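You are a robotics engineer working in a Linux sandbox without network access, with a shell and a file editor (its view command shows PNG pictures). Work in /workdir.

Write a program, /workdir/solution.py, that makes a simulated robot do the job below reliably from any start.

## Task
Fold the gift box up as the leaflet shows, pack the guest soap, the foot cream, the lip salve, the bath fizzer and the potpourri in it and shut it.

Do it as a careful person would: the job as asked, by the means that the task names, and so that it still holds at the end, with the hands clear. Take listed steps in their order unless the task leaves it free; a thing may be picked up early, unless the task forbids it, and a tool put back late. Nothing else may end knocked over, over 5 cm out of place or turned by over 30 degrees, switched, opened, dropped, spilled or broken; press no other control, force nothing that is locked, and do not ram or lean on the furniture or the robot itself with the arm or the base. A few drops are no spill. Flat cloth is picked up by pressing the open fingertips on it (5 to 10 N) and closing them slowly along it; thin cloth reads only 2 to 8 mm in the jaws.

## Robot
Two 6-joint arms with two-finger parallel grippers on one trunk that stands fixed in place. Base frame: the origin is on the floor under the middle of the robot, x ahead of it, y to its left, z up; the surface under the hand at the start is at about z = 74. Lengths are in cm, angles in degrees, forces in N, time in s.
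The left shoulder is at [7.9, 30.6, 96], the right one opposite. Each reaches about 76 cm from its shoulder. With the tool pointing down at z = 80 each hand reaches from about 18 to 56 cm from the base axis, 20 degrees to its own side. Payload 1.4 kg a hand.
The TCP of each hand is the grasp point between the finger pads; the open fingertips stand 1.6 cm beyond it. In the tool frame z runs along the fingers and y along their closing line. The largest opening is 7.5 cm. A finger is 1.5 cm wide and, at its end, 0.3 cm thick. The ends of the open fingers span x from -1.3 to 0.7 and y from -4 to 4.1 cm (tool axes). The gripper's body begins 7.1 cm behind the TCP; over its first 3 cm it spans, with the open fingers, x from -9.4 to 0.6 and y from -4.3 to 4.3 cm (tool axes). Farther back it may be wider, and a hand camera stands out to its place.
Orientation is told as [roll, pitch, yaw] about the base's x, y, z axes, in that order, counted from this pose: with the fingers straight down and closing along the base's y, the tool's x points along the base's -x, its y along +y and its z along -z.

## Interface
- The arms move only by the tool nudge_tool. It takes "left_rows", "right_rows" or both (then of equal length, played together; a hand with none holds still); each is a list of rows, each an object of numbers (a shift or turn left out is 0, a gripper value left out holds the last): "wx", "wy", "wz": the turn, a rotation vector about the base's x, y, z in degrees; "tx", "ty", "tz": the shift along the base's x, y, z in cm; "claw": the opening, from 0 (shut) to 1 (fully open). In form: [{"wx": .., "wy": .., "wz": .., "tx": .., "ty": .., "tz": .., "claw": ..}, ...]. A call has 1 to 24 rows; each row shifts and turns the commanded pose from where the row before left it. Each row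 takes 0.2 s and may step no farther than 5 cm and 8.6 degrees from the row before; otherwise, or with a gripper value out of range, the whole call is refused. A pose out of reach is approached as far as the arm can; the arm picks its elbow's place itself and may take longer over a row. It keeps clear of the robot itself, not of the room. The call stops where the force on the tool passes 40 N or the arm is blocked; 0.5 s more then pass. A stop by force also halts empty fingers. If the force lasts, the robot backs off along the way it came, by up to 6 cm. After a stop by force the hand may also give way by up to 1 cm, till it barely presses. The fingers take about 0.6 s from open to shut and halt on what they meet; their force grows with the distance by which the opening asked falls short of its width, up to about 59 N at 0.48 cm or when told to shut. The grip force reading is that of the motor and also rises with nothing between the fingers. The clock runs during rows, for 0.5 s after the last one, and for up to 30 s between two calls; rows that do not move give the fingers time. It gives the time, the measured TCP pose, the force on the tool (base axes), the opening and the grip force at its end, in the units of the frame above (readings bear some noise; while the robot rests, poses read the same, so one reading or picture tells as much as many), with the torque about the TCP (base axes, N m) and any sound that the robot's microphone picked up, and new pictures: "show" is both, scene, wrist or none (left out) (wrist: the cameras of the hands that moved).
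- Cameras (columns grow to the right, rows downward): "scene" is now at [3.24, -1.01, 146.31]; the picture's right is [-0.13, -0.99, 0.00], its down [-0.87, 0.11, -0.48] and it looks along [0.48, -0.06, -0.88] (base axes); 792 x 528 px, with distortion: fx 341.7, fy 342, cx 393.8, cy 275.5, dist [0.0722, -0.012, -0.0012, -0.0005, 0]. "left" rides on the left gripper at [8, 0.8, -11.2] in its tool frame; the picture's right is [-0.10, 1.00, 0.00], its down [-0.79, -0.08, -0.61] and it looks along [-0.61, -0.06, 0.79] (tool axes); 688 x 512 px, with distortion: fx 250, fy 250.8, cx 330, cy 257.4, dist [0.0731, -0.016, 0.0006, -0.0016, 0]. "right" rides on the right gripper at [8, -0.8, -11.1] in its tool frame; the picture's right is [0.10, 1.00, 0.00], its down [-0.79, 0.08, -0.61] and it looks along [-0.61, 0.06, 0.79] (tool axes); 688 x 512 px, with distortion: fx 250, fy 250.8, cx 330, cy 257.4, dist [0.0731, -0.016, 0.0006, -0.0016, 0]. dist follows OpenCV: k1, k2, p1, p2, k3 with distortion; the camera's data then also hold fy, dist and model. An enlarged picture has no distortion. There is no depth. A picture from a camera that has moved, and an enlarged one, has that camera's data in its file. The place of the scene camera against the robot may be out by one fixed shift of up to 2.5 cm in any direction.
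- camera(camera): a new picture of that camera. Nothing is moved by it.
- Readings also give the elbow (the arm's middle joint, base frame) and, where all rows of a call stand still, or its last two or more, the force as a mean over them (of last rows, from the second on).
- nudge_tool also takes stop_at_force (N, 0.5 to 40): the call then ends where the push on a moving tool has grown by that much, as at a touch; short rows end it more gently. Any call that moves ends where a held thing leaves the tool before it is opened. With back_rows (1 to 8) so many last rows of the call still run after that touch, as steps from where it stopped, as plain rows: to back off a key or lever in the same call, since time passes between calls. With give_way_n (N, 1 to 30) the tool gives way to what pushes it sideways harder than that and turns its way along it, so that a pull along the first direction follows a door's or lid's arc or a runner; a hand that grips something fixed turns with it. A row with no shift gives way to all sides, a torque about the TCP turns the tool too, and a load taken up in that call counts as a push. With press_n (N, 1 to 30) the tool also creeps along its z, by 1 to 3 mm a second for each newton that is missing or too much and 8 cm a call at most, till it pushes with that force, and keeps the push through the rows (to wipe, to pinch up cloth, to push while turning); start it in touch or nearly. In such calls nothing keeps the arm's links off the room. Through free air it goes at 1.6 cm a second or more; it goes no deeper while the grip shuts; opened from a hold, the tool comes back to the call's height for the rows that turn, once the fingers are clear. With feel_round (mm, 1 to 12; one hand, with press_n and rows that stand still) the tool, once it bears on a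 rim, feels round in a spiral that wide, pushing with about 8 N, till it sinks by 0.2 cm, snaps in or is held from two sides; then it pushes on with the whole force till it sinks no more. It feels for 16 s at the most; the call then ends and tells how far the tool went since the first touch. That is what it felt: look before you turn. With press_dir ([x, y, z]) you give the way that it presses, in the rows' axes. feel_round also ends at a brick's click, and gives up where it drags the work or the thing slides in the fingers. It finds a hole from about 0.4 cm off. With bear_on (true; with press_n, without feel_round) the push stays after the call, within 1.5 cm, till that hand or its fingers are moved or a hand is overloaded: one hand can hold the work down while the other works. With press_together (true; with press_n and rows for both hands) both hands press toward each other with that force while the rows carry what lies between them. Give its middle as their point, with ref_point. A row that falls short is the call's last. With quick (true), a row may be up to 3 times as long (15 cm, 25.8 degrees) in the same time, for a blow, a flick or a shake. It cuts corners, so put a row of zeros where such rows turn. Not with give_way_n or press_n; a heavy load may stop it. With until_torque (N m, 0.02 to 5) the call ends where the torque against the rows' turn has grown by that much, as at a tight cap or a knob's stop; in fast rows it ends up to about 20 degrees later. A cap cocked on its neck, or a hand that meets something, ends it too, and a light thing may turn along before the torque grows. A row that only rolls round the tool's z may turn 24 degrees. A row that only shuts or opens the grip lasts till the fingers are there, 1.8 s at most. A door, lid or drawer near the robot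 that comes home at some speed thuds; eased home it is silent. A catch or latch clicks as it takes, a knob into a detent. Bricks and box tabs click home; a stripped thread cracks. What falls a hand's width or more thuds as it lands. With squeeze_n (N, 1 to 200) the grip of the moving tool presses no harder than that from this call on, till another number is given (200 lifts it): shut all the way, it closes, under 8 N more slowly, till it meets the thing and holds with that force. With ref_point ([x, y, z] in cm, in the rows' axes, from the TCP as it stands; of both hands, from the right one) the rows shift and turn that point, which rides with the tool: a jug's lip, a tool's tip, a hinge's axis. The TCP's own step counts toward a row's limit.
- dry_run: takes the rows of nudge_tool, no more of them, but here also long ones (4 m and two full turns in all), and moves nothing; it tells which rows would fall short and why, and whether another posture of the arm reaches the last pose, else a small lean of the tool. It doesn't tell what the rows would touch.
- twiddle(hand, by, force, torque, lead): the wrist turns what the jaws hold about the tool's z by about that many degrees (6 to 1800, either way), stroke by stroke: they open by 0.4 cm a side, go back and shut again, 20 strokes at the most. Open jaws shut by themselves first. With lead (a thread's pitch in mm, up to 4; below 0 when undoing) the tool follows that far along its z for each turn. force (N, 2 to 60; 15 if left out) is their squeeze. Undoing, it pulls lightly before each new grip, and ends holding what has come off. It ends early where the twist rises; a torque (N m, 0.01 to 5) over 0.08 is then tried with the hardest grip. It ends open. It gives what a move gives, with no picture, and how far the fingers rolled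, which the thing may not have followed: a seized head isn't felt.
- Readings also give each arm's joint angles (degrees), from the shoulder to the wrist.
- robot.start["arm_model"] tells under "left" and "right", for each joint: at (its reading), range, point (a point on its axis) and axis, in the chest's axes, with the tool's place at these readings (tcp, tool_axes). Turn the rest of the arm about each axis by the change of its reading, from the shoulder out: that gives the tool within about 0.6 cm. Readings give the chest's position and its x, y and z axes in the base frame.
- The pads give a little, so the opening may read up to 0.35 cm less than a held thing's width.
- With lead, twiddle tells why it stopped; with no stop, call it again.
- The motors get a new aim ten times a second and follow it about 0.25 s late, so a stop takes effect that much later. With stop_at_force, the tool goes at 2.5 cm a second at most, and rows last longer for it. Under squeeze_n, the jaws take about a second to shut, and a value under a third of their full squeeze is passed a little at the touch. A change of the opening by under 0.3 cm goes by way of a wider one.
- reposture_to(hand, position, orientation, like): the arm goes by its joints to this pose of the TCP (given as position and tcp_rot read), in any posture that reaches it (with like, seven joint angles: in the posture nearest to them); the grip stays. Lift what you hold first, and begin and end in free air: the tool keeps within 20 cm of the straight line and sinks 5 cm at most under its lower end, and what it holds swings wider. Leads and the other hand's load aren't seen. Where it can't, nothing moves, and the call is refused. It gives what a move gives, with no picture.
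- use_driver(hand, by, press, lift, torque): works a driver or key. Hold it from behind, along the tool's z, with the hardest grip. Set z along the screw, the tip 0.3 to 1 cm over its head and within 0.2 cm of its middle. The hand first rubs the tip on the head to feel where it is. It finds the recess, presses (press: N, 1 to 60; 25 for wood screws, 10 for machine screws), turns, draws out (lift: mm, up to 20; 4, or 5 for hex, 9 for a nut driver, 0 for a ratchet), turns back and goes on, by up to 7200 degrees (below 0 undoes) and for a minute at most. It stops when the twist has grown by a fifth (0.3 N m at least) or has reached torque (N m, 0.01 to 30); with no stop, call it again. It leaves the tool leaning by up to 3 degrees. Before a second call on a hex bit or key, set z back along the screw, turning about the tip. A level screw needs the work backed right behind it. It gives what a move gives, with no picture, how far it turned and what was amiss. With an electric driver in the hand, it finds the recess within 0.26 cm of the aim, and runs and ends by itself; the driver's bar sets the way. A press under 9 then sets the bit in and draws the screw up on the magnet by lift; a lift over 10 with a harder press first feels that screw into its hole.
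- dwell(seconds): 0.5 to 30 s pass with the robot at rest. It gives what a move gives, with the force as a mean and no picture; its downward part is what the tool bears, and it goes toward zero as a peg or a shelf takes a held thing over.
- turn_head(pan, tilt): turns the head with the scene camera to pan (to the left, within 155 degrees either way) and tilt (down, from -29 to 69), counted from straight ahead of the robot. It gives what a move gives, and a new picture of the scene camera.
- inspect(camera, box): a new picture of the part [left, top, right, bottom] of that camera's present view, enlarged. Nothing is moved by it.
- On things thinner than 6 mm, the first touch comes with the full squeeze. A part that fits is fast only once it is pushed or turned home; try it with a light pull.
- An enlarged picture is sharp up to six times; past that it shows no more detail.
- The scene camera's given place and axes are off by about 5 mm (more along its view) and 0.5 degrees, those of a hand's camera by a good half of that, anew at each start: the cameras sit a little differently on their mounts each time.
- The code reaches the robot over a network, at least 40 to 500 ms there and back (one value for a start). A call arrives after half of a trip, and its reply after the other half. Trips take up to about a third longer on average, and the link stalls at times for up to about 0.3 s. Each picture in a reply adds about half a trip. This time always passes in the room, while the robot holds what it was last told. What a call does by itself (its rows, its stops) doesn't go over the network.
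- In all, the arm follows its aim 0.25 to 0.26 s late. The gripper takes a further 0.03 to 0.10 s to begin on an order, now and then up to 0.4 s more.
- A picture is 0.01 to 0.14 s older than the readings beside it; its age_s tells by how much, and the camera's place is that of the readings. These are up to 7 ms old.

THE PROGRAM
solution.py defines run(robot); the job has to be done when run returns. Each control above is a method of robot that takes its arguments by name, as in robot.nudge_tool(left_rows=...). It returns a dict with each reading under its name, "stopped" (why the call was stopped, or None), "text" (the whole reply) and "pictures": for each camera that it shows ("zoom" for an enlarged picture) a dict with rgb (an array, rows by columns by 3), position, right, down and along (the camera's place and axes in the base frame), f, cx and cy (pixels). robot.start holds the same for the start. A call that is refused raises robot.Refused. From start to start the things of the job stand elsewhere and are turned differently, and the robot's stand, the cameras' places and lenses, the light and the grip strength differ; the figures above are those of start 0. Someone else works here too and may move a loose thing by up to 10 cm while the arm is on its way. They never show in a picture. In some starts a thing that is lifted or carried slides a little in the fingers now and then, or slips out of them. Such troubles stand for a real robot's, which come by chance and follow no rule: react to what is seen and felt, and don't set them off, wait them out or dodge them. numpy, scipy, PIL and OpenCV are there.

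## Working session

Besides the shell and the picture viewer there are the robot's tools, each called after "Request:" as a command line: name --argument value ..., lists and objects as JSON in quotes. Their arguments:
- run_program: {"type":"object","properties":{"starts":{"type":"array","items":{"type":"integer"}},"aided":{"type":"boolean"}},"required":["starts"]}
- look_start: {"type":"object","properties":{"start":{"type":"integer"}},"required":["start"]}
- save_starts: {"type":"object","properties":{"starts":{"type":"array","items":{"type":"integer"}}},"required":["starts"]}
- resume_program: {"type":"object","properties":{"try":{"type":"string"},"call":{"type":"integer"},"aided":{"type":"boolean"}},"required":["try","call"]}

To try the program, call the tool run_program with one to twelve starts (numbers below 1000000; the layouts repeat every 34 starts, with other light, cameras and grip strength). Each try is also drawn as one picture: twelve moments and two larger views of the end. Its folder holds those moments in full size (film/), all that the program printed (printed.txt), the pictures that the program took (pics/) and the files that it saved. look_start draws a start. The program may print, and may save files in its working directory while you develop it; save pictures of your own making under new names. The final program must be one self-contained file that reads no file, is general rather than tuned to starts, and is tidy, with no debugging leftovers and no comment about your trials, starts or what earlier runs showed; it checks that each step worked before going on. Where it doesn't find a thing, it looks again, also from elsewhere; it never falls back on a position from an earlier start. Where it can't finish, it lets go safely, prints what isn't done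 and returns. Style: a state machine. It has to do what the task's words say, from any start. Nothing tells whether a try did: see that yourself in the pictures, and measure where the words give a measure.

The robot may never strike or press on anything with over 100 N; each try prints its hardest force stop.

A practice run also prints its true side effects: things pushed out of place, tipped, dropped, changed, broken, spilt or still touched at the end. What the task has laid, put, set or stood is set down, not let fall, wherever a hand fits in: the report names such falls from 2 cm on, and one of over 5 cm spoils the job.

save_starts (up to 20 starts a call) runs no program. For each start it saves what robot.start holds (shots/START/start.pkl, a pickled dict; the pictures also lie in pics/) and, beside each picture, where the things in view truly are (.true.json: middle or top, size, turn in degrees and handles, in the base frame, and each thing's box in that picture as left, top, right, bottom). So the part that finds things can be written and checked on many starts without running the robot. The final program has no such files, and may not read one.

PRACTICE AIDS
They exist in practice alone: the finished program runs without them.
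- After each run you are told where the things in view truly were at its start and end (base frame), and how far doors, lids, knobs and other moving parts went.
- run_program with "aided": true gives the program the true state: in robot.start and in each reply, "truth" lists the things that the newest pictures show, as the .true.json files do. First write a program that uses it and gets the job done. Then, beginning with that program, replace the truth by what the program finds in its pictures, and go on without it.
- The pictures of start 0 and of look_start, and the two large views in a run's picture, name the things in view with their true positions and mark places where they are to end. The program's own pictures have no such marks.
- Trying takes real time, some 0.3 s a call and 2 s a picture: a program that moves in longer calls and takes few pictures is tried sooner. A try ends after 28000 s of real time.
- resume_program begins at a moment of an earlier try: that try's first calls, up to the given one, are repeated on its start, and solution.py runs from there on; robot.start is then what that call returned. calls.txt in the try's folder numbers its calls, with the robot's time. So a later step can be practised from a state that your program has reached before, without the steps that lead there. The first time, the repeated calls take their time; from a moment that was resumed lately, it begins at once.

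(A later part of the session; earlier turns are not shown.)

```bash
cd /workdir && cat sight.py
```

```text
from motion import *


# ---------------------------------------------------------------- the card

TABLE = 74.
CARD = .3
HALF_WIDTH, HALF_DEPTH, WALL, LID = 8.66, 9.17, 5.08, 17.32
SIDE_END, FRONT_END, FLAP_END = 13.8, 19.85, 35.75


class Panel:
    """One panel of the flat blank. Its outline starts and ends on its hinge; 'cut' lists the edges that are cut."""

    def __init__(self, parent, outline, cut, mirror=(1, 1)):
        self.parent = parent
        self.corners = np.c_[np.array(outline) * mirror, np.zeros(len(outline))]
        spans = np.roll(self.corners, -1, 0) - self.corners
        self.outward = np.array([unit(np.cross(span, UP)) for span in spans])
        self.outward *= np.sign(self.outward[0] @ (self.corners[0] - self.corners.mean(0)))
        self.bounds = (self.outward * self.corners).sum(1)
        self.axis = np.cross(UP, self.outward[-1])
        marks = [(corner + span * t / np.linalg.norm(span), out, i in cut)
                 for i, (corner, span, out) in enumerate(zip(self.corners, spans, self.outward))
                 for t in np.arange(.4, np.linalg.norm(span) - .2, .6)]
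        self.marks, self.mark_outward, self.mark_cut = map(np.array, zip(*marks))
        low, high = self.corners.min(0), self.corners.max(0)
        inside = grid(np.arange(low[0] + .8, high[0], 1.3), np.arange(low[1] + .8, high[1], 1.3), 0).reshape(-1, 3)
        self.surface = np.vstack([self.marks[::2], inside[(inside @ self.outward.T <= self.bounds).all(1)]])


def strip(half_width, start, end):
    return [(-half_width, start), (-half_width, end), (half_width, end), (half_width, start)]


PANELS = {'base': Panel(None, strip(8.66, -9.17, 9.17), ()),
          'front': Panel('base', strip(8.8, -9.17, -14.26), (0, 2)),
          'top': Panel('front', strip(8.45, -14.26, -14.94), (0, 2)),
          'inner': Panel('top', strip(8.4, -14.94, -19.85), (0, 1, 2)),
          'back': Panel('base', strip(8.8, 9.17, 14.25), (0, 2)),
          'lid': Panel('back', strip(8.2, 14.25, 31.57), ()),
          'flap': Panel('lid', [(-7.7, 31.57), (-6.6, 35.75), (6.6, 35.75), (7.7, 31.57)], (0, 1, 2))}
for _place, _x in (('near', -1), ('far', 1)):
    PANELS[_place + ' side'] = Panel('base', [(8.66, -8.82), (13.8, -8.82), (13.8, 8.82), (8.66, 8.82)], (1,), (_x, 1))
    PANELS[_place + ' wing'] = Panel('lid', [(8.2, 15), (10.2, 15.9), (11.7, 17.5), (12.5, 19.6), (12.5, 29.1),
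                                             (8.2, 30.7)], range(5), (_x, 1))
    for _end, _y in (('front', -1), ('back', 1)):
        PANELS[f'{_place} {_end} ear'] = Panel(_place + ' side', [(8.9, 8.82), (8.9, 14.65), (12.6, 14.65),
                                                                  (13.65, 12.8), (13.65, 8.82)], range(4), (_x, _y))


class Shape:
    """The card with its hinges at given angles, in the frame of its base."""

    def __init__(self, angles):
        self.poses = {'base': (np.eye(3), UP * CARD / 2)}
        for name, panel in list(PANELS.items())[1:]:
            R, shift = self.poses[panel.parent]
            bent = R @ turn(panel.axis * angles[name]) if angles.get(name) else R
            self.poses[name] = bent, shift + (R - bent) @ panel.corners[0]

    def first_hit(self, eye, points):
        """How far behind each point the line of sight first meets the card (below 0: before it)."""
        rays, best = points - eye, np.full(len(points), np.inf)
        for name, panel in PANELS.items():
            R, shift = self.poses[name]
            start, along = (eye - shift) @ R, rays @ R
            t = (np.sign(start[2]) * CARD / 2 - start[2]) / (along[:, 2] + 1e-9)
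            inside = ((start + t[:, None] * along) @ panel.outward.T <= panel.bounds + .1).all(1) & (t > 0)
            best[inside] = np.minimum(best, t)[inside]
        return (best - 1) * np.linalg.norm(rays, axis=1)

    def edges(self, names=PANELS):
        return np.concatenate([PANELS[name].marks @ self.poses[name][0].T + self.poses[name][1] for name in names])

    def surface(self):
        return np.concatenate([PANELS[name].surface @ R.T + shift for name, (R, shift) in self.poses.items()])

    def outline(self, eye, names=PANELS):
        """Points of these panels where the pink ends as seen from the eye, and the way across the edge at each."""
        outward = np.concatenate([PANELS[name].mark_outward @ self.poses[name][0].T for name in names])
        face = np.concatenate([np.tile(self.poses[name][0][:, 2], (len(PANELS[name].marks), 1)) for name in names])
        cut = np.concatenate([PANELS[name].mark_cut for name in names])
        points = self.edges(names)
        view = (eye - points) / np.linalg.norm(eye - points, axis=1)[:, None]
        face *= np.sign((face * view).sum(1))[:, None]
        points += face * CARD / 2
        across = np.cross(np.cross(face, outward), view)
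        across /= np.linalg.norm(across, axis=1)[:, None]
        free = np.isinf([self.first_hit(eye, points + gap * across) for gap in (.25, .5)]).all(0)
        seen = (self.first_hit(eye, points) > -.4) & (free | cut & ((outward * view).sum(1) > .5))
        return points[seen], across[seen]


class Frame:
    """Where the box stands: x across it, away from the robot, y toward its lid."""

    def __init__(self, x, y, yaw, hand):
        self.place, self.hand = np.array([x, y, yaw], float), hand
        self.centre = np.array([x, y, TABLE])
        self.axes = turn(UP * yaw) @ np.diag([1., hand, 1.])

    def moved(self, change):
        return Frame(*(self.place + change), self.hand)

    def at(self, points):
        return self.centre + np.asarray(points, float) @ self.axes.T

    def local(self, points):
        return (points - self.centre) @ self.axes

    def aim(self, tip=None, along=None, camera=None, width=None, force=None):
        return Aim(None if tip is None else self.at(tip),
                   None if along is None else tool_axes(self.axes @ along, self.axes @ camera),
                   width, None if force is None else self.axes @ force)


# ---------------------------------------------------------------- seeing

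PANS = 0, 25, -25


class Picture:
    """One picture with its colour maps and its camera, which is turned by R and shifted."""

    def __init__(self, data, R, shift):
        self.eye = R @ data['position'] + shift
        self.axes = np.array([data['right'], data['down'], data['along']]) @ R.T
        self.K = np.array([[data['f'], 0, data['cx']], [0, data.get('fy', data['f']), data['cy']], [0, 0, 1.]])
        self.dist = np.array(data.get('dist', np.zeros(5)), float)
        red, green, blue = cv2.GaussianBlur(data['rgb'].astype(np.float32), (0, 0), 1).transpose(2, 0, 1)
        self.light = (red + green + blue) / 3
        self.red, self.blue = (red - green) / (red + green + 20), (blue - green) / (blue + green + 20)
        glare = 1 + 2.5 * np.clip((red - 246) / 6, 0, 1) * np.clip((self.blue + .035) / .015, 0, 1)
        pink = self.red * glare + np.minimum(0, self.blue + .05) - np.maximum(0, self.blue - .08)
        around = np.maximum(cv2.GaussianBlur(self.red, (0, 0), 4), .03)
        self.pink = np.clip(np.minimum(pink / .14, (self.red / around - .72) / .2), 0, 1)

    def pixel(self, points):
        x, y, z = np.moveaxis((points - self.eye) @ self.axes.T, -1, 0)
        x, y = x / np.maximum(z, .1), y / np.maximum(z, .1)
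        r = np.minimum(x * x + y * y, 3.5)
        k1, k2, p1, p2, k3 = self.dist
        s = 1 + r * (k1 + r * (k2 + r * k3)) + 2 * p1 * y + 2 * p2 * x
        return np.stack([x * s + p2 * r, y * s + p1 * r], -1) * np.diag(self.K)[:2] + self.K[:2, 2]

    def blobs(self, mask, z):
        """The outlines of the patches in a mask, laid on the level z, the largest first."""
        mask = cv2.morphologyEx(mask.astype(np.uint8), cv2.MORPH_OPEN, np.ones((3, 3)))
        outlines = []
        for contour in cv2.findContours(mask, cv2.RETR_EXTERNAL, cv2.CHAIN_APPROX_NONE)[0]:
            flat = cv2.undistortPoints(contour.astype(float), self.K, self.dist)[:, 0]
            rays = np.c_[flat, np.ones(len(flat))] @ self.axes
            if rays[:, 2].max() < -.1:
                outlines.append((self.eye + rays * (z - self.eye[2]) / rays[:, 2:])[:, :2].astype(np.float32))
        return sorted(outlines, key=cv2.contourArea, reverse=True)

    def sample(self, image, points):
        return map_coordinates(image, np.moveaxis(self.pixel(points), -1, 0)[::-1], order=1, cval=np.nan)

    def contrast(self, points, across, gap=.15):
        """How much pinker it is inside the edge than outside."""
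        return np.nan_to_num(self.sample(self.pink, points - gap * across) - self.sample(self.pink, points + gap * across))

    def snap(self, points, across, reach):
        """For each point the nearest end of the pink in the picture: its pixel, direction and whether there is one."""
        steps = np.linspace(-reach, reach, 2 * int(reach / .05) + 1)
        drop = self.contrast(points[:, None] + steps[:, None] * across[:, None], across[:, None], .12)
        best = np.argmax(np.minimum(drop, .4) + .3 * drop - .12 * abs(steps) / reach, 1)
        near = np.maximum(drop, 0) ** 2 * (abs(steps - steps[best, None]) < .2)
        edge = points + across * (near @ steps / (near.sum(1) + 1e-9))[:, None]
        normal = (self.pixel(edge + .1 * across) - self.pixel(edge)) / .1
        found = drop[np.arange(len(best)), best] > .22
        return self.pixel(edge), normal / (normal ** 2).sum(1)[:, None], found

    def fit(self, place, values, points, across, reaches):
        """Adjust the values so that place(values, points) lies on the edges. Gives them and the share that fits."""
        for reach in reaches:
            at = place(values, points)
            pixel, normal, found = self.snap(at, place(values, points + across) - at, reach)
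            result = least_squares(lambda v: ((self.pixel(place(v, points)) - pixel) * normal).sum(1) * found,
                                   values, loss='cauchy', f_scale=reach / 6, max_nfev=15)
            values = result.x
        return values, np.mean(found & (abs(result.fun) < .2))

    def match(self, points, across, gap):
        """How well an outline (the last axis but one) lies on the edges, to within about the gap."""
        return (np.minimum(self.contrast(points, across, gap), .7) - .12).sum(-1)

    def search(self, frame, shape, shifts, turns, gap, names=PANELS):
        """The best of the shifted and turned places of the card, and its score."""
        points, across = (part[::3] for part in shape.outline(frame.local(self.eye), names))
        shifts = grid(shifts, shifts, 0)
        found = []
        for yaw in turns:
            turned = frame.moved([0, 0, yaw])
            scores = self.match(turned.at(points) + shifts[:, None], across @ turned.axes.T, gap)
            found.append((turned.moved(shifts[scores.argmax()]), scores.max()))
        return max(found, key=lambda pair: pair[1])

    def locate(self, frame, shape, reaches, names=PANELS):
        """The place of the card near the given one, and the share of its outline that fits."""
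        change, share = self.fit(lambda v, points: frame.moved(v).at(points), np.zeros(3),
                                 *shape.outline(frame.local(self.eye), names), reaches)
        return frame.moved(change), share

    def misfit(self, points, across, pivot, reaches):
        """The shift and the turn about the pivot by which the camera is off, going by edges whose place is known."""
        return self.fit(lambda v, at: (at - pivot - v[:3]) @ turn(v[3:]) + pivot, np.zeros(6), points, across, reaches)

    def best_angles(self, frame, choices, slack):
        """Of several sets of hinge angles, the one with which the card looks most like the picture."""
        def score(angles):
            points, across = Shape(angles).outline(frame.local(self.eye))
            points, across = frame.at(points), across @ frame.axes.T
            contrast = self.contrast(points + np.linspace(-slack, slack, 5)[:, None, None] * across, across)
            pixels = self.pixel(points) * np.linalg.norm(frame.centre - self.eye) / self.K[0, 0]
            crowding = np.maximum(0, 1 - cdist(pixels, pixels) / 1.2).sum(1)
            return ((np.maximum(contrast.max(0), 0) - .35) / crowding).sum()
        return max(choices, key=score)

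    def table_edge(self):
        """How far ahead of the robot the table begins."""
        xs, ys = np.arange(16, 42, .25), np.arange(-44, 45, 1.)
        points = grid(xs, ys, TABLE).reshape(len(xs), -1, 3)
        pale = np.median(np.nan_to_num(self.sample(self.light * (1 + self.blue - self.red), points)), 1)
        return xs[5 + np.argmax(pale[8:] / (pale[:-8] + 5))]

    def leaflet(self):
        """Points on the leaflet's board, going by the three drawings of its lowest row; none if they are not seen."""
        drawings = [np.r_[outline.mean(0), TABLE] for outline in self.blobs(self.pink > .7, TABLE + 3.8)
                    if 12 < cv2.contourArea(outline) < 150]
        rows = [(left, right) for left, middle, right in itertools.permutations(drawings, 3)
                if 15 < left[1] - right[1] < 38 and abs(left[0] - right[0]) < 16
                and np.linalg.norm(.543 * left + .457 * right - middle) < 1.2]
        if not rows:
            return np.zeros((0, 3))
        left, right = min(rows, key=lambda row: row[0][0] + row[1][0])
        across = (right - left) / .658
        back = np.cross(UP, across)
        slope = between(UP * np.linalg.norm(across), back, 30)
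        return left - .064 * back + grid(np.linspace(-.138, .862, 25), np.linspace(0, .72, 18), 0) @ [across, slope, ZERO]


class Item:
    """One of the things to pack: its size, its colour and its spot in the box."""

    def __init__(self, name, size, red, blue, spot, lengthwise=None, top_only=False):
        self.name, self.size, self.red, self.blue = name, np.array(size), red, blue
        self.spot, self.lengthwise, self.top_only = np.array([*spot, CARD]), lengthwise, top_only
        self.round = size[0] == size[1]
        self.centre, self.yaw, self.doubted, self.leeway = None, 0, False, 0

    def find(self, picture, floor=TABLE, near=None, within=14, slack=.8):
        """Take its place and turn from the picture. Tells whether it is seen there."""
        length, width, height = self.size
        mask = ((picture.red > self.red[0]) & (picture.red < self.red[1]) & (picture.blue > self.blue[0])
                & (picture.blue < self.blue[1]) & (picture.light > 25))
        level = floor + height * (1 if self.top_only else .5)
        angles, yaws = np.arange(0, 180, 7.5), np.arange(0, 180, 1.5)
        ways, off = np.array([cosd(angles), sind(angles)]), angles - yaws[:, None]
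        widths = np.full(off.shape, width) if self.round else length * abs(cosd(off)) + width * abs(sind(off))
        found = []
        for outline in picture.blobs(mask, level)[:25]:
            low, high = (outline @ ways).min(0), (outline @ ways).max(0)
            centre = np.r_[np.linalg.lstsq(ways.T, (low + high) / 2, rcond=None)[0], floor]
            flank = abs((centre - picture.eye)[:2] @ ways) * height / (picture.eye[2] - level)
            errors = high - low + .5 - widths - (0 if self.top_only else flank)
            best = errors.std(1).argmin()
            error = errors[best].std() + abs(errors[best].mean()) / 2
            if error < slack and 18 < centre[0] < 85 and (near is None or np.linalg.norm(centre - near) < within):
                found.append((error, yaws[best], centre))
        if found:
            _, self.yaw, self.centre = min(found, key=lambda entry: entry[0])
        return bool(found)

    def rim(self):
        """Points round its foot."""
        ring = np.array([between(X, Y, angle) for angle in range(0, 360, 15)])
        if not self.round:
            ring /= abs(ring).max(1)[:, None]
        return self.centre + ring * self.size / 2 @ turn(UP * self.yaw).T


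class Eyes:
    """Takes pictures, with the cameras put where they have been found to be."""

    def __init__(self, body):
        self.body, self.robot = body, body.robot
        self.correction = np.eye(3), ZERO
        self.ahead = None

    def wide(self, pan=0):
        picture = Picture(self.robot.turn_head(pan=pan, tilt=60)['pictures']['scene'], *self.correction)
        if pan:
            self.robot.turn_head(pan=0, tilt=60)
        else:
            self.ahead = picture
        return picture

    def close(self, points, margin=28):
        """An enlarged picture of the part of the scene that holds these points."""
        pixels, size = self.ahead.pixel(points), self.ahead.light.shape[::-1]
        box = [int(v) for corner in (pixels.min(0) - margin, pixels.max(0) + margin) for v in np.clip(corner, 0, size)]
        return Picture(self.robot.inspect(camera='scene', box=box)['pictures']['zoom'], *self.correction)

    def hand(self, arm):
        self.body.move({arm: [STAY]}, show='wrist')
        R = arm.seen_R @ arm.told_R.T
        shift = arm.seen_tip + arm.seen_R @ arm.camera_shift - R @ arm.told_tip
        return Picture(self.body.reply['pictures'][arm.name], R, shift)

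    def hand_pose(self, arm, frame):
        """Joint angles, and the fingertip and tool axes as the hand camera's view of the flat blank shows them."""
        picture = self.hand(arm)
        points, across = Shape({}).outline(frame.local(picture.eye))
        points, across = frame.at(points), across @ frame.axes.T
        lit = picture.sample(picture.light, points) > .45 * np.percentile(picture.light, 60)
        if lit.sum() < 60:
            return None
        off, share = picture.misfit(points[lit], across[lit], arm.seen_tip, (4, 3, 2, 1, .5, .3))
        return (arm.seen_q, arm.seen_tip + off[:3], turn(off[3:]) @ arm.seen_R) if share > .5 else None

    def level(self, frame):
        """Correct the scene camera so that the flat blank lies on the table. Gives the share of it that fits."""
        flat = Shape({})
        picture = self.close(frame.at(flat.edges()))
        points, across = flat.outline(frame.local(picture.eye))
        off, share = picture.misfit(frame.at(points), across @ frame.axes.T, frame.centre, (2, 1, .5, .3))
        tilt = turn(off[3:] * [1, 1, 0])
        eye = picture.eye + UP * (off[:3] + turn(off[3:]) @ (picture.eye - frame.centre) + frame.centre - picture.eye)
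        self.correction = tilt @ self.correction[0], tilt @ (self.correction[1] - picture.eye) + eye
        return share

    def find_fingertips(self, arm):
        """Correct a hand camera's place by where it sees its own open fingertips."""
        picture = self.hand(arm)
        xs, corners = np.arange(2.2, -1.5, -.03), []
        for ys in (np.arange(-5.2, -2.8, .03), np.arange(2.8, 5.2, .03)):
            points = grid(xs, ys, 0).reshape(len(xs), -1, 3)
            light = picture.sample(picture.light, arm.seen_tip + points @ arm.seen_R.T)
            dark = (light < np.percentile(light, [4, 65]).mean()).astype(np.uint8)
            labels = cv2.connectedComponents(dark)[1]
            finger = points[labels == np.bincount(labels[-1], dark[-1]).argmax()]
            end = np.sort(finger[:, 0])[-min(8, len(finger))]
            corners.append([end, finger[finger[:, 0] > end - .45, 1].mean(), 0])
        eye = (picture.eye - arm.seen_tip) @ arm.seen_R
        shift = .95 * X - eye - (np.mean(corners, 0) - eye) * 8 / (corners[1][1] - corners[0][1])
        if abs(corners[0][0] - corners[1][0]) < .25 and np.linalg.norm(shift) < 1.3:
            arm.camera_shift = arm.camera_shift + shift
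```

```bash
cd /workdir && cat job.py
```

```text
from folding import *
from packing import *


# ---------------------------------------------------------------- the job

class Job(Folding, Packing):
    """The state machine. Each state does one step, checks it and names the state that follows."""

    TRIES = {'clear': 14, 'drag': 12, 'hand_over': 10, 'pack': 24, 'ears': 8, 'front': 10, 'wings': 12, 'flap': 10}

    def __init__(self, robot):
        super().__init__(robot)
        self.state, self.tries, self.squared, self.packed = 'survey', {}, set(), False

    def advance(self):
        """Run one state, and tell whether to go on. A fit to a picture that shows too little raises ValueError."""
        self.tries[self.state] = self.tries.get(self.state, 0) + 1
        if self.tries[self.state] > self.TRIES.get(self.state, 6):
            return False
        try:
            self.state = getattr(self, self.state)()
        except (Trouble, ValueError, self.robot.Refused) as trouble:
            print(f'{self.state}: {trouble}')
            self.let_go()
        return self.state != 'done'

    def let_go(self):
        """Free both hands from whatever they touch and take them out of the way."""
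        arms = sorted(self.body.arms, key=lambda arm: -arm.force[2])
        for step, arm in itertools.product((self.back_off, self.park), arms):
            try:
                step(arm)
            except (Trouble, self.robot.Refused):
                arm.restart()

    def left_to_do(self):
        folded = self.packed or self.state == 'pack'
        missing = [f'packing the {item.name}' for item in self.items if not (folded and self.is_packed(item))]
        return ', '.join(([] if folded else ['folding the box']) + missing + ['shutting the lid'])

    def back_off(self, arm):
        self.move({each: 3 * [STAY] for each in self.body.arms})
        self.release(arm, min(OPEN, arm.opening + 2), 5)
        self.rise(arm, 14)

    @property
    def home(self):
        """Where the box stands for most of the work."""
        return self.station(max(37, self.edge + 7), 1)

    @property
    def first_place(self):
        """Where a finger gets at the near edge of the blank: well on the table, or standing out over it."""
        return self.station(max(37, self.edge + (17 if self.edge < 26.5 else 10.5)))

    def find_blank(self):
        for picture in map(self.eyes.wide, PANS):
            outlines = picture.blobs(picture.pink > .6, TABLE)
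            if outlines and cv2.contourArea(outlines[0]) > 500:
                break
        else:
            raise Trouble('the blank is not to be seen')
        moments, flat = cv2.moments(outlines[0]), Shape({})
        middle = np.array([moments['m10'], moments['m01'], 0]) / moments['m00']
        yaw = np.degrees(np.arctan2(-2 * moments['mu11'], moments['mu02'] - moments['mu20'])) / 2
        guesses = [Frame(*(middle - 6.5 * hand * between(Y, -X, yaw))[:2], yaw, hand) for hand in (1, -1)]
        found = [picture.search(guess, flat, np.arange(-4, 4.1, .5), np.arange(-8, 9, 2), .7) for guess in guesses]
        self.box = max(found, key=lambda pair: pair[1])[0]

    def survey(self):
        self.park()
        self.find_blank()
        if self.eyes.level(self.box) < .6:
            raise Trouble('the blank does not look as it should')
        self.find_blank()
        self.edge, self.leaflet = self.eyes.ahead.table_edge(), self.eyes.ahead.leaflet()
        self.aft, self.fore = self.body.arms[::self.box.hand]
        for item in self.items:
            if not self.spot_in(item, self.eyes.ahead):
                self.seek(item)
        return 'calibrate'

    def calibrate(self):
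        """Fit each arm's errors to the way its camera sees the blank."""
        for arm in self.body.arms:
            self.look()
            before, own = self.box, np.array([1, arm.side, 1])
            views = []
            for tip, along, camera in (([38, 12, 92], -UP, Y - X), ([38, 5, 82], -UP, Y - X), ([38, 5, 82], [.5, -.5, -1], Y - X),
                                       ([38, 9, 82], -UP, -X), ([38, 9, 82], [.2, -.7, -1], -X), ([47, 10, 82], -UP, Y),
                                       ([30, 5, 82], [0, -.3, -1], Y), ([42, 28, 88], [0, -.4, -1], Y)):
                self.travel({arm: Aim(own * tip, tool_axes(own * along, own * camera), 0 if views else OPEN)})
                if not views:
                    self.eyes.find_fingertips(arm)
                views.append(self.eyes.hand_pose(arm, self.box))
            self.park()
            self.look()
            if not self.stands_at(before, .4, 1) or not arm.calibrate([view for view in views if view]):
                raise Trouble('the views of the blank do not agree')
        return 'clear'

    def crowded(self, points, margin):
        """Which points lie where the blank or the folding hands will come."""
        goal = self.first_place
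        zones = [(self.box.moved((goal.place - self.box.place) * t), (SIDE_END, FRONT_END, FLAP_END)) for t in np.linspace(0, 1, 12)]
        zones += [(place, (16.5, 25, 41)) for place in (goal, self.home, self.station(34.5))]
        inside = np.zeros(len(points), bool)
        for frame, (side, front, back) in zones:
            x, y, _ = frame.local(points).T
            inside |= (abs(x) < side + margin) & (y > -front - margin) & (y < back + margin)
        return inside

    def clear(self):
        """Move one item that lies in the way to the side."""
        for item in self.items:
            if self.crowded(item.rim(), .7).any():
                self.seek(item)
                arm = self.body.arms[int(item.centre[1] < 0)]
                spots = grid(np.arange(max(30, self.edge + 5), 62, 1.5), arm.side * np.arange(36, 51.1, 1.5), TABLE)
                self.set_aside(arm, item, spots[~self.crowded(spots, 2.2 + np.hypot(*item.size[:2]) / 2)])
                self.park(arm)
                self.seek(item)
                return 'clear'
        return 'drag'

    def drag(self):
        """Slide the blank under two fingertips until it lies square in front of the robot."""
        self.park()
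        self.look()
        goal = self.first_place
        if self.stands_at(goal, 1.2, 4):
            return 'near_side'
        self.slide(goal)
        return 'drag'

    def near_side(self):
        self.look()
        if not self.stands_at(self.first_place, 1.4, 5):
            return 'drag'
        self.hold(self.aft, 11.5, 7, 15, -2 * X - 15 * UP)
        section = Section(self.box, -X, -Y, -3 * Y, 22)
        self.lift_side(self.fore, section, 35, 25)
        self.rise(self.aft, 6)
        self.move({self.aft: [Aim(self.aft.tip + self.box.axes @ [-4, 15, 10])]}, step=3)
        self.roll_side(self.fore, section, (max(37, self.edge + 10.5) - self.box.centre[0] - HALF_WIDTH) * X)
        self.angles['near side'] = 75
        return 'far_side'

    def far_side(self):
        self.park()
        self.look()
        self.measure({'near side': (0, 100)})
        if self.angles['near side'] < 45:
            return 'near_side'
        self.take_wall(self.fore, 'near')
        self.carry(self.fore, self.station(34.5, 2))
        self.move({self.fore: [Aim(force=-(12 if self.edge < 24 else 0) * UP + 2 * X)]})
        self.look()
        section = Section(self.box, X, Y, 6 * Y, 22)
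        self.lift_side(self.aft, section, 42, 16)
        self.release(self.fore, 3, 4)
        self.rise(self.fore, 12)
        self.park(self.fore)
        self.roll_side(self.aft, section, (self.home.centre[0] - self.box.centre[0] + HALF_WIDTH) * X)
        self.angles['far side'] = 75
        return 'square_sides'

    def measure_sides(self):
        for place in 2 * ('near', 'far'):
            self.measure({place + ' side': (0, 105)})
            for end in ('front', 'back'):
                self.measure({f'{place} {end} ear': (-30, 120)})

    def check_tray(self):
        """Look at the sides and ears with both hands out of the way, and bring the box back if it has strayed."""
        self.park()
        self.look()
        self.measure_sides()
        if self.angles['near side'] > 60 and not self.stands_at(self.home, 3, 8):
            self.take_wall(self.fore, 'near')
            self.carry(self.fore, self.home)
            self.release(self.fore)
            self.park()
            self.look()

    def square_sides(self):
        """Bring each side up to a right angle."""
        self.check_tray()
        for place, arm, holder in (('near', self.fore, self.aft), ('far', self.aft, self.fore)):
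            angle, sign = self.angles[place + ' side'], SIGN[place]
            if angle < 45:
                return place + '_side'
            if angle < 82 or place not in self.squared:
                self.hold(holder, -sign, -6 * sign, 25, 2 * sign * X - 15 * UP)
                self.push_over(arm, place, 15)
                self.rise(holder, 10)
                self.squared.add(place)
                self.angles.update({place + ' side': 87, place + ' front ear': -12, place + ' back ear': -12})
                return 'square_sides'
        return 'ears'

    def ears(self):
        """Turn in the two ears at one end. The back wall cannot rise past an ear that stands out over its crease."""
        self.check_tray()
        leeway = self.tries['ears'] / 2
        for end, arm, holder, least in (('back', self.aft, self.fore, 88), ('front', self.fore, self.aft, 81)):
            places = [place for place in ('far', 'near') if self.angles[f'{place} {end} ear'] < least - leeway]
            if places:
                self.hold(holder, 0, -12 * SIGN[end], 20, -14 * UP)
                for place in places:
                    name = f'{place} {end} ear'
                    self.look()
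                    self.turn_ear(arm, place, end, 157 + 3 * SIGN[place] + 6 * (self.angles[name] > 60))
                    self.angles[name] = 87
                    self.park(arm)
                self.rise(holder, 10)
                return 'ears'
        return 'front'

    def measure_front(self):
        stages = [(90, 80, 100)] + [(front, min(bend, 55), max(bend - 55, 0)) for front in range(0, 70, 6) for bend in range(0, 130, 9)]
        stages = [{**self.angles, 'front': front, 'top': top, 'inner': inner} for front, top, inner in stages]
        self.angles = self.picture.best_angles(self.box, stages, .5)

    def check_front(self):
        self.park()
        self.look()
        self.measure_front()

    def front(self):
        """Crease the front wall, or roll it in once it is creased."""
        self.check_front()
        if self.angles['front'] > 80:
            return 'lock'
        self.hold(self.aft, -1.5, 1.6, 29, -2 * Y - 15 * UP)
        self.body.heard = ''
        if self.angles['front'] < 25:
            self.raise_front(self.fore)
            self.angles.update(front=50, top=45, inner=10)
        else:
            self.roll_front(self.fore)
            self.angles.update({'front': 90, 'top': 80, 'inner': 100, 'near side': 89, 'far side': 89,
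                                'near front ear': 90, 'far front ear': 90})
        self.rise(self.aft, 12)
        return 'front'

    def lock(self):
        """Press the tabs of the inner wall home. Each clicks; a double wall that keeps standing is locked as well."""
        self.check_front()
        if self.angles['front'] < 80:
            return 'front'
        self.seat_front(self.fore, 22)
        if self.body.heard.count('click') >= 2:
            return 'hand_over'
        self.travel({self.fore: self.box.aim([0, -8.85, 9], -UP, -X, 4)})
        self.move({self.fore: [self.box.aim([0, -8.85, 2.6])]})
        self.pinch_front(self.fore)
        return 'lock' if self.tries['lock'] < 3 else 'hand_over'

    def hand_over(self):
        """Bring one item round to the front while the lid still lies flat."""
        for item in self.items:
            if self.box.local(item.centre)[1] > -HALF_DEPTH:
                self.park()
                self.seek(item)
                arm = self.body.arms[int(item.centre[1] < 0)]
                spots = self.box.at(grid(np.arange(-9, 9.1, 1.5), np.arange(-24, -14.9, 1.5), 0))
                self.set_aside(arm, item, spots[spots[:, 0] > max(30, self.edge + 4.5)])
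                self.park()
                self.seek(item)
                return 'hand_over'
        return 'lid'

    @property
    def lid_slope(self):
        return self.angles['back'] + self.angles['lid']

    @property
    def last_place(self):
        """Where the box stands for the work on its lid and for packing."""
        return self.station(max(38, self.edge + 9.5), 1)

    def measure_lid(self):
        self.look()
        self.measure({'back': (0, 93), 'lid': (0, 96 if self.packed else 60)})
        for name, most in (('near wing', 110), ('far wing', 110), ('flap', 84)):
            self.measure({name: (-15, most)})

    def hold_for_lid(self, turned=False):
        """Hold the box by its front wall, turned a little if the wrist needs it, and look at the lid."""
        if not self.fore.holds:
            self.park()
            self.look()
            self.take_front(self.fore)
        elif self.box.local(self.aft.tip)[1] < 30:
            self.move({self.aft: [Aim(self.aft.tip + self.box.axes @ [-2, 12, 1])]})
        self.park(self.aft)
        goal = self.last_place.moved(UP * turned * self.box.hand * (self.last_place.centre[0] - 19))
        if not self.stands_at(goal, 1.5, 4):
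            self.move({self.fore: [Aim(force=ZERO)]})
            self.carry(self.fore, goal)
        self.move({self.fore: [Aim(force=-8 * UP)]})
        self.measure_lid()

    def lid(self):
        """Crease the back wall and the lid."""
        self.hold_for_lid()
        if self.lid_slope > 50:
            return 'wings'
        if self.lid_slope > 25:
            self.take_flap(self.aft)
        else:
            self.scoop_flap(self.aft, self.fore)
        self.crease_lid(self.aft)
        self.angles.update(back=42, lid=28)
        return 'lid'

    def wings(self):
        """Bend one wing of the lid. A wing that stands out would land on the rim of the side."""
        self.hold_for_lid(turned=True)
        for place in ('far', 'near'):
            name = place + ' wing'
            if name not in self.squared or self.angles[name] < 80 - self.tries['wings']:
                self.turn_wing(self.aft, place, 158 + 8 * (self.angles[name] > 55))
                self.squared.add(name)
                self.angles[name] = 88
                return 'wings'
        return 'flap'

    def flap(self):
        self.hold_for_lid()
        if self.angles['flap'] < 36:
            self.turn_flap(self.aft)
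            self.angles['flap'] = 50
            return 'flap'
        self.release(self.fore, 3.6, 9)
        return 'shut' if self.packed else 'pack'

    def pack(self):
        """Put one item into the box, or first to a place from which that can be done."""
        self.park()
        self.look()
        for item in self.items:
            self.seek(item)
        for item in self.items:
            if not self.is_packed(item):
                item.leeway += .2 * self.over_base(item.centre)
                plan = self.plan_packing(item)
                if plan:
                    self.transfer(self.fore, *plan)
                else:
                    spots = grid(np.arange(max(36, self.edge + 5), 50, 1.5), self.fore.side * np.arange(18, 45, 1.5), TABLE)
                    self.set_aside(self.fore, item, spots[np.linalg.norm(spots - item.centre, axis=1) > 3])
                return 'pack'
        self.packed = True
        return 'shut'

    def shut(self):
        """Shut the lid, and see with the hands clear that it stays shut."""
        self.park()
        self.measure_lid()
        if self.lid_slope > 174:
            return 'done'
        if self.lid_slope < 42:
            return 'lid'
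        if self.lid_slope < 100 and (self.angles['flap'] < 30 or not self.stands_at(self.last_place, 4, 10)):
            return 'flap'
        self.raise_back()
        if self.lower_lid() and self.tuck_flap():
            self.press_lid()
            self.angles.update(back=88, lid=93, flap=85)
        self.leave_box()
        return 'shut'


def run(robot):
    job = Job(robot)
    while job.advance():
        pass
    if job.state != 'done':
        job.let_go()
        print(f'Gave up in the step "{job.state}". Not done: {job.left_to_do()}.')
```

```bash
cd /workdir && cat folding.py
```

```text
from bench import *


# ---------------------------------------------------------------- folding

SIGN = {'near': -1, 'far': 1, 'front': -1, 'back': 1}


class Section:
    """Hand poses in an upright plane across a hinge. Tilt moves the wrist outward, lean toward the camera's side."""

    def __init__(self, box, out, camera, offset, lean):
        self.box, self.out, self.camera, self.offset, self.lean = box, out, camera, offset, lean

    def way(self, angle):
        return between(self.out, UP, angle)

    def middle(self, point, tilt, width=None, force=None):
        """The middle between the fingertips at the point."""
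        back = self.way(90 - tilt)
        return self.box.aim(self.offset + point + back * .9 * sind(self.lean), -between(back, self.camera, self.lean),
                            self.camera, width, force)

    def outer(self, point, tilt, width, force=None, lean=None, twist=0):
        """The corner of the outer fingertip at the point."""
        lean = self.lean if lean is None else lean
        back, camera = self.way(90 - tilt), between(self.camera, self.way(-tilt), twist)
        across, edge = between(self.way(-tilt), -self.camera, twist), between(camera, -back, lean)
        return self.box.aim(self.offset + point + .9 * edge - across * width / 2, -between(back, camera, lean), edge, width, force)

    def inner(self, point, tilt, width, force):
        """The inner fingertip at the point."""
        return self.middle(point + self.way(-tilt) * width / 2, tilt, width, force)


class Folding(Bench):
    """The strokes that fold the card."""

    def catch(self, arm, section, reach, radius, push):
        """Rock a fingertip under the edge of the flat card. Gives the hand's poses along the arc of that edge."""
        out, rocked = section.out, dict(lean=-5, twist=10)
        start = out * (reach + 1.3)
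        self.travel({arm: section.outer(start + 6 * UP, 7, OPEN, **rocked)}, squeeze_n=200)
        self.move({arm: [section.outer(start + UP, 7, OPEN, **rocked)]})
        self.move({arm: [section.outer(start - .2 * UP, 7, OPEN, **rocked), Aim(force=-3 * UP),
                         section.outer(out * (reach - 1) - .2 * UP, 7, OPEN, -2 * UP - push * out, **rocked), STAY]}, step=.4)
        pivot = out * (min(self.box.local(arm.seen_tip) @ out + 3.5, reach) - radius)

        def on_arc(slope, tilt, depth, squeeze, width, force, **pose):
            point = pivot + section.way(slope) * (radius - squeeze) - section.way(90 - tilt) * depth
            return section.outer(point, tilt, width, force, **pose)

        force, slope = .5 * UP - push * out, 90 / radius
        self.move({arm: [on_arc(0, 7, .15, 1, OPEN, force, **rocked), on_arc(slope, 7, .15, 1, OPEN, force, **rocked),
                         on_arc(slope, 9, .15, 1, OPEN, force, twist=10), on_arc(2 * slope, 12, .15, 1, OPEN, force)]}, step=.6)
        return on_arc

    def lift_side(self, arm, section, slope, tilt):
        """Tip the card up by the edge of a side and take that side in the jaws."""
        on_arc = self.catch(arm, section, SIDE_END, SIDE_END + HALF_WIDTH, 4)
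        force, light = UP - 4 * section.out, -2 * section.way(-tilt)
        self.move({arm: [on_arc(20, 14, .3, .5, OPEN, force), on_arc(30, 16, .5, 0, 6, force)]}, step=.8)
        self.move({arm: [on_arc(slope, tilt, 2.6, 0, 3.5, light)]}, step=.8)
        self.move({arm: [on_arc(slope, tilt, 2.6, 0, 0, light), STAY, STAY, STAY]})
        self.check_grip(arm, .06, 2.5)

    def roll_side(self, arm, section, hinge):
        """Turn the side in the jaws over until it keeps its crease, and let it go."""
        def held(angle, lift=0):
            return section.middle(hinge + (CARD + lift) * UP + section.way(angle) * 1.9, 90 - angle, 0, ZERO)

        self.move({arm: [held(77, 3), held(92)]})
        self.move({arm: [held(115), held(137)]})
        self.wait(3)
        self.move({arm: [held(100), held(78, 1.5)]})
        self.release(arm, 2)

    def take_wall(self, arm, place):
        """Grip a standing side from above."""
        out, angle = SIGN[place] * X, self.angles[place + ' side']
        end = Y if arm is self.aft else -Y
        section = Section(self.box, out, end, ZERO, 22)

        def held(radius, width=None):
            return section.middle(HALF_WIDTH * out + section.way(angle) * radius, 5, width)

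        self.travel({arm: held(9, 5)})
        self.grip(arm, held(2.2), .06, .7)

    def push_over(self, arm, place, force):
        """Press a side far inward with a fingertip, so that it springs back to upright."""
        out, end = SIGN[place] * X, SIGN[place] * Y
        section, hinge = Section(self.box, out, end, 4 * end, 15), HALF_WIDTH * out

        def against(angle, push):
            point = hinge + section.way(angle) * 3.4 + section.way(angle - 90) * .15 + .3 * out
            return section.middle(point, 0, 0, push * section.way(angle + 90))

        outside = hinge + out * (WALL * cosd(self.angles[place + ' side']) + 1.8)
        self.travel({arm: section.middle(outside + 8 * UP, 0, 0)})
        self.move({arm: [section.middle(outside + 3.4 * UP, 0), against(90, 2), against(110, 4), against(130, 6),
                         against(150, force), STAY]}, step=1)
        self.wait(8)
        self.move({arm: [against(150, 4), against(120, 2), against(90, 0), section.middle(hinge + 1.8 * out + 3.4 * UP, 0),
                         section.middle(hinge + 1.8 * out + 10 * UP, 0)]}, step=1.5)

    def turn_ear(self, arm, place, end, top):
        """Grip an ear from above and swing it in to the top angle."""
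        out, along = SIGN[place] * X, SIGN[end] * Y
        corner, rest = HALF_WIDTH * out + 8.82 * along, self.angles[f'{place} {end} ear']
        first, radius, level = (max(rest, 0), 4.6, 3.1) if place == 'far' else (max(rest, 20), 3.3, 2.9)

        def held(angle, height=level, width=None, jaws=None):
            return self.box.aim(corner + height * UP + between(along, -out, angle) * radius, -UP,
                                SIGN[place] * between(along, -out, angle if jaws is None else jaws), width)

        self.travel({arm: held(rest - 8, 9, 4.5, first)})
        self.move({arm: [held(rest - 8, level, 4.5, first), STAY]}, step=1.2)
        self.grip(arm, held(first, width=0), .06, .7)
        self.move({arm: [held(angle) for angle in np.linspace(first, top, 12)[1:]]})
        self.wait(5)
        self.move({arm: [held(angle) for angle in np.linspace(top, 92, 5)[1:]]})
        self.release(arm, 2.5, 7)

    def raise_front(self, arm):
        """Sweep the front wall up and push its inner part over the ears."""
        section = Section(self.box, -Y, -X, .9 * X, 22)
        on_arc = self.catch(arm, section, FRONT_END, FRONT_END - HALF_DEPTH, 5)
        self.move({arm: [on_arc(30, 10, .3, .5, 6, 4 * Y + UP), on_arc(50, 5, .3, 0, 4, 3 * Y + UP)]}, step=.8)
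        self.move({arm: [on_arc(70, 0, .3, 0, 3, 2.5 * Y), on_arc(88, 0, .5, 0, 3, 2.5 * Y)]}, step=.8)
        section, hinge = Section(self.box, -Y, -X, ZERO, 0), -HALF_DEPTH * Y

        def over(angle, push):
            rim = .68 * np.clip((angle - 60) / 30, 0, 1)
            point = hinge + WALL * UP + rim * Y + section.way(90 + angle) * (3.8 - rim) + section.way(angle) * .15
            return section.middle(point + 2 * Y, 0, 4, -push * section.way(angle))

        self.move({arm: [over(15, 3), over(30, 5)]}, step=.8)
        self.move({arm: [over(45, 5.5), over(60, 5.5), over(75, 6), over(90, 8)]}, step=.8)
        self.wait(6)
        self.move({arm: [over(60, 2), over(30, 0), over(0, 0), section.middle(hinge - 2.5 * Y + 9 * UP, 0),
                         section.middle(hinge - 2.5 * Y + 13 * UP, 0)]}, step=1.2)

    def roll_front(self, arm):
        """Draw the creased inner wall down inside the front wall and pinch the two together."""
        section = Section(self.box, -Y, -X, ZERO, 0)

        def at(y, z, tilt, width=5, force=ZERO):
            return section.inner((y - HALF_DEPTH) * Y + z * UP, tilt, width, force)

        self.travel({arm: at(-5.5, 13, 38)}, squeeze_n=200)
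        self.move({arm: [at(-5, 7, 38), at(0, 7.2, 38, 5, 1.5 * Y), at(2.8, 6.6, 38, 4.6, 2 * Y - 2 * UP)]}, step=.9)
        self.move({arm: [at(3.6, 5.3, 25, 4.4, -6 * UP), STAY, at(3.5, 3.8, 10, 4, -10 * UP), STAY, at(2.9, 2.8, 5, 3.4, -9 * UP),
                         STAY, at(2, 2.2, 0, 2.4, -6 * UP), STAY]}, step=.4, swing=3)
        self.pinch_front(arm)

    def pinch_front(self, arm):
        """Pinch the two layers of the front wall, then hold them lightly and stroke them down, so that the tabs drop in."""
        def at(tilt, width=None, force=None):
            return self.box.aim([0, -8.85, 2], between(-UP, Y, tilt), -X, width, force)

        self.move({arm: [at(0, 0, -3 * UP), STAY, STAY, STAY]}, step=.4, squeeze_n=200)
        self.check_grip(arm, .6, 1.3, 'inner wall')
        arm.holds = False
        for tilt in (0, 5, -5):
            if self.body.heard.count('click') < 2:
                self.move({arm: [at(tilt, force=-8 * UP), STAY, STAY, Aim(force=ZERO), STAY]}, swing=2, squeeze_n=14)
        self.release(arm, 4, 10)

    def seat_front(self, arm, force):
        """Press on the rim of the front wall until its tabs go home."""
        self.travel({arm: self.box.aim([0, -8.7, 10], -UP, -Y, OPEN)})
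        self.move({arm: [self.box.aim([0, -8.7, 6.1])]})
        self.move({arm: [self.box.aim([0, -8.7, 5.2]), Aim(force=-force * UP), STAY]}, step=.4)
        self.rise(arm, 10)

    def take_front(self, arm):
        """Grip the front wall from above, leaning back out of the other arm's way."""
        x = np.clip(36.5 - self.box.at(-HALF_DEPTH * Y)[0], -2, 6)
        self.travel({arm: self.box.aim([x, -8.85, 9], between(-UP, X, 28), -X, 3.6)}, squeeze_n=200)
        self.grip(arm, self.box.aim([x, -8.85, 2.4]), .55, 1.3)

    def scoop_flap(self, arm, holder):
        """Tip the box to get a finger under the flat flap, and take it in the jaws."""
        section = Section(self.box, Y, -X, 3.4 * X, 18)
        self.travel({arm: section.outer((FLAP_END + 1.5) * Y + 6 * UP, 35, OPEN)}, squeeze_n=200)
        self.move({arm: [section.outer((FLAP_END + 1.5) * Y + 1.3 * UP, 35, OPEN)]})
        tip, R = holder.tip, holder.R
        pitch, heel = turn(np.cross(self.box.axes @ Y, UP) * 9), self.box.at(-9.3 * Y)
        self.move({holder: [Aim(force=UP), Aim(heel + pitch @ (tip - heel) + UP, pitch @ R), STAY]}, swing=4)
        self.move({arm: [section.outer((FLAP_END - 2.5) * Y + 1.3 * UP, 35, OPEN)]}, step=1)
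        self.move({arm: [section.outer((FLAP_END - 2) * Y + 2.2 * UP, 35, OPEN)], holder: [Aim(tip, R), Aim(force=-10 * UP)]},
                  step=1, swing=4)

        def under(slope, tilt, width, force):
            return section.outer(11 * Y + section.way(slope) * 24.6 - section.way(90 - tilt) * 2.2, tilt, width, force)

        self.move({arm: [under(20, 35, OPEN, -2 * Y), under(35, 40, OPEN, -2 * Y)]}, step=1.2)
        self.grip(arm, under(45, 40, 0, ZERO), .06, 1.2)

    def crease_lid(self, arm):
        """Swing the back wall up by the flap, then push along the lid so that it bends at its own crease."""
        section = Section(self.box, Y, -X, 2.5 * X, 20)

        def held(back, lid, force=None):
            hand = min(lid, 100)
            point = HALF_DEPTH * Y + WALL * section.way(back) + 17 * section.way(lid) + 2 * section.way(hand)
            return section.middle(point, 90 - hand, None, force)

        self.move({arm: [held(55, 70), held(75, 90, 2 * UP), held(90, 112, 3 * section.way(107))]})
        self.wait(6)
        self.move({arm: [held(65, 112, -6 * section.way(112)), held(42, 108, -7 * section.way(108))]}, step=.8)
        self.wait(4)
        self.move({arm: [held(45, 78, ZERO)]})
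        self.release(arm, 5, 5)

    def turn_wing(self, arm, place, top):
        """Grip a wing from the flap's end and swing it in to the top angle."""
        out, rest = SIGN[place] * X, self.angles[place + ' wing']
        first, lift = (max(rest, 0), 5) if place == 'far' else (max(rest, 20), 0)

        def held(angle, distance=13, width=None, jaws=None):
            back = self.angles['back'] + lift * max(0, angle - first) / (top - first)
            lid = back + self.angles['lid']
            up_lid, inward = between(Y, UP, lid), between(Y, UP, lid + 90)
            point = 8.2 * out + HALF_DEPTH * Y + WALL * between(Y, UP, back) + distance * up_lid + 3.6 * between(out, inward, angle)
            return self.box.aim(point, -up_lid, -between(out, inward, angle if jaws is None else jaws), width)

        self.travel({arm: held(rest, 24, 6, first)})
        self.move({arm: [held(rest, 13, 6, first), STAY]}, step=1.5)
        self.grip(arm, held(first, width=0), .06, .7)
        self.move({arm: [held(angle) for angle in np.linspace(first, top, 12)[1:]]})
        self.wait(7)
        self.move({arm: [held(angle) for angle in np.linspace(top, 88, 6)[1:]]})
        self.release(arm, 1.5, 11.5)

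    def take_flap(self, arm):
        """Grip the flap of the raised lid. Gives the hand's poses as the flap is bent and the lid sags."""
        section, back, lid = Section(self.box, Y, -X, 3 * X, 15), self.angles['back'], self.angles['back'] + self.angles['lid']

        def held(angle, sag=0, radius=1.8, width=None):
            point = HALF_DEPTH * Y + WALL * section.way(back - sag) + LID * section.way(lid - sag) + radius * section.way(lid + angle)
            return section.middle(point, 90 - lid - angle, width)

        self.travel({arm: held(self.angles['flap'], 0, 8, 6)}, squeeze_n=200)
        self.grip(arm, held(self.angles['flap']), .06, .7)
        return held

    def turn_flap(self, arm):
        """Swing the flap toward the box."""
        held = self.take_flap(arm)
        sag = np.clip(self.angles['back'] + self.angles['lid'] - 58, 0, 15)
        self.move({arm: [held(*pair) for pair in np.linspace((self.angles['flap'], 0), (85, sag), 6)[1:]]})
        self.move({arm: [held(50)]})
        self.release(arm, 3, 6)

    def behind_lid(self, y, z, tilt, force=ZERO):
        """The open hand with its lower fingertip at this place; the upper one bears on the lid."""
        section = Section(self.box, Y, -X, ZERO, 12)
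        return section.middle(y * Y + (z - .3) * UP - section.way(-tilt) * OPEN / 2, tilt, OPEN, force)

    def before_lid(self, y, z, tilt, force=ZERO):
        """The shut hand at the front of the box."""
        return Section(self.box, -Y, -X, ZERO, 12).middle(y * Y + (z - .2) * UP, tilt, 0, force)

    def raise_back(self):
        """Push the back wall upright against a finger at the front wall, so that the wings will pass over the ears."""
        fore, aft, front = self.fore, self.aft, self.before_lid
        section, rest, lid = Section(self.box, Y, -X, ZERO, 12), self.angles['back'], min(self.angles['lid'], 45)

        def behind(back, push, off=0):
            point = HALF_DEPTH * Y + WALL * section.way(back) + section.way(back + lid - 20) + off * section.way(12)
            return section.middle(point, 60, 0, push * section.way(back + lid + 75))

        steps = np.linspace((rest, 0), (90, 4), 7)
        self.travel({fore: front(-13, 8, 45), aft: behind(rest, 0, 20)}, squeeze_n=200)
        self.move({fore: [front(-11, 3, 45), front(-9.7, 3, 45)], aft: [behind(rest, 0, 6), behind(rest, 0, 2)]})
        self.move({aft: [behind(*step) for step in steps], fore: [front(-9.7, 3, 45, push * Y) for _, push in steps]}, step=.6)
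        self.wait(6)
        self.move({aft: [behind(75, 0), behind(55, 0, 2), behind(50, 0, 6)], fore: [front(-9.7, 3, 45)]})

    def lower_lid(self):
        """Push the back wall up and the lid over with the two fingers of one hand. Tells whether the wings went in."""
        fore, aft, back, front = self.fore, self.aft, self.behind_lid, self.before_lid
        self.move({aft: [back(21, 3, 72)]})
        self.move({aft: [back(18, 3, 72), back(15, 3.2, 72, -2 * Y), back(12, 3.7, 72, -4 * Y), back(9.8, 3.7, 62, -5 * Y - UP)],
                   fore: [front(-9.7, 3, 45, push * Y) for push in (0, 2, 4, 5)]}, step=.8)
        self.move({aft: [back(9.8, 3.7, 41, -4.5 * Y - 4 * UP), STAY]}, swing=3)
        self.wait(3)
        if aft.seen_tip[2] - aft.tip[2] > .9:
            return False
        self.move({fore: [front(-10.5, 3, 45), front(-17, 5, 40)], aft: [back(9.8, 3.7, 41, -Y - 4 * UP)]})
        self.angles.update(back=89, lid=64)
        self.look()
        self.move({fore: [front(-13, 7, 0)], aft: [back(9.8, 3.7, 41, -Y - 4 * UP)]})
        return True

    def tuck_flap(self):
        """Bend the flap in with an upright finger, and let it slide down along that finger. Tells whether the lid came down."""
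        fore, aft, back, front = self.fore, self.aft, self.behind_lid, self.before_lid
        self.move({fore: [front(-11, 7, 0), front(-9.7, 6.4, 0, 4 * Y - UP), front(-6.6, 6.2, 10, 6 * Y - UP), STAY],
                   aft: [STAY, back(9.8, 3.7, 41, -4 * Y - UP), back(9.8, 3.7, 41, -6 * Y - UP)]}, step=.5)
        self.move({fore: [front(-7.3, 5.4, 10, 5 * Y - UP)], aft: [back(9.8, 3.7, 23, -3.5 * Y - 6.5 * UP)]}, swing=2.5)
        self.move({fore: [front(-8.6, 6, 8, Y), STAY, front(-10, 6.5, 8)], aft: [back(9.8, 3.7, 18, -2 * Y - 10 * UP)]}, step=.3)
        self.move({fore: [front(-10, 11, 10), front(-6, 11, 10)], aft: [back(9.8, 3.7, 18, -Y - 8 * UP)]})
        self.move({fore: [front(-6, 6.4, 10)]}, step=.8)
        return fore.seen_tip[2] - fore.tip[2] < .7

    def press_lid(self):
        """Press the lid home and give its creases time to set."""
        self.move({self.fore: [self.before_lid(-6, 5.4, 10, -8 * UP), STAY]}, step=.6)
        self.wait(8)

    def leave_box(self):
        self.move({self.aft: [Aim(force=ZERO), self.behind_lid(12.4, 6, 40), self.behind_lid(22, 6, 50), self.behind_lid(34, 12, 50)]})
        self.rise(self.fore, 14)
```

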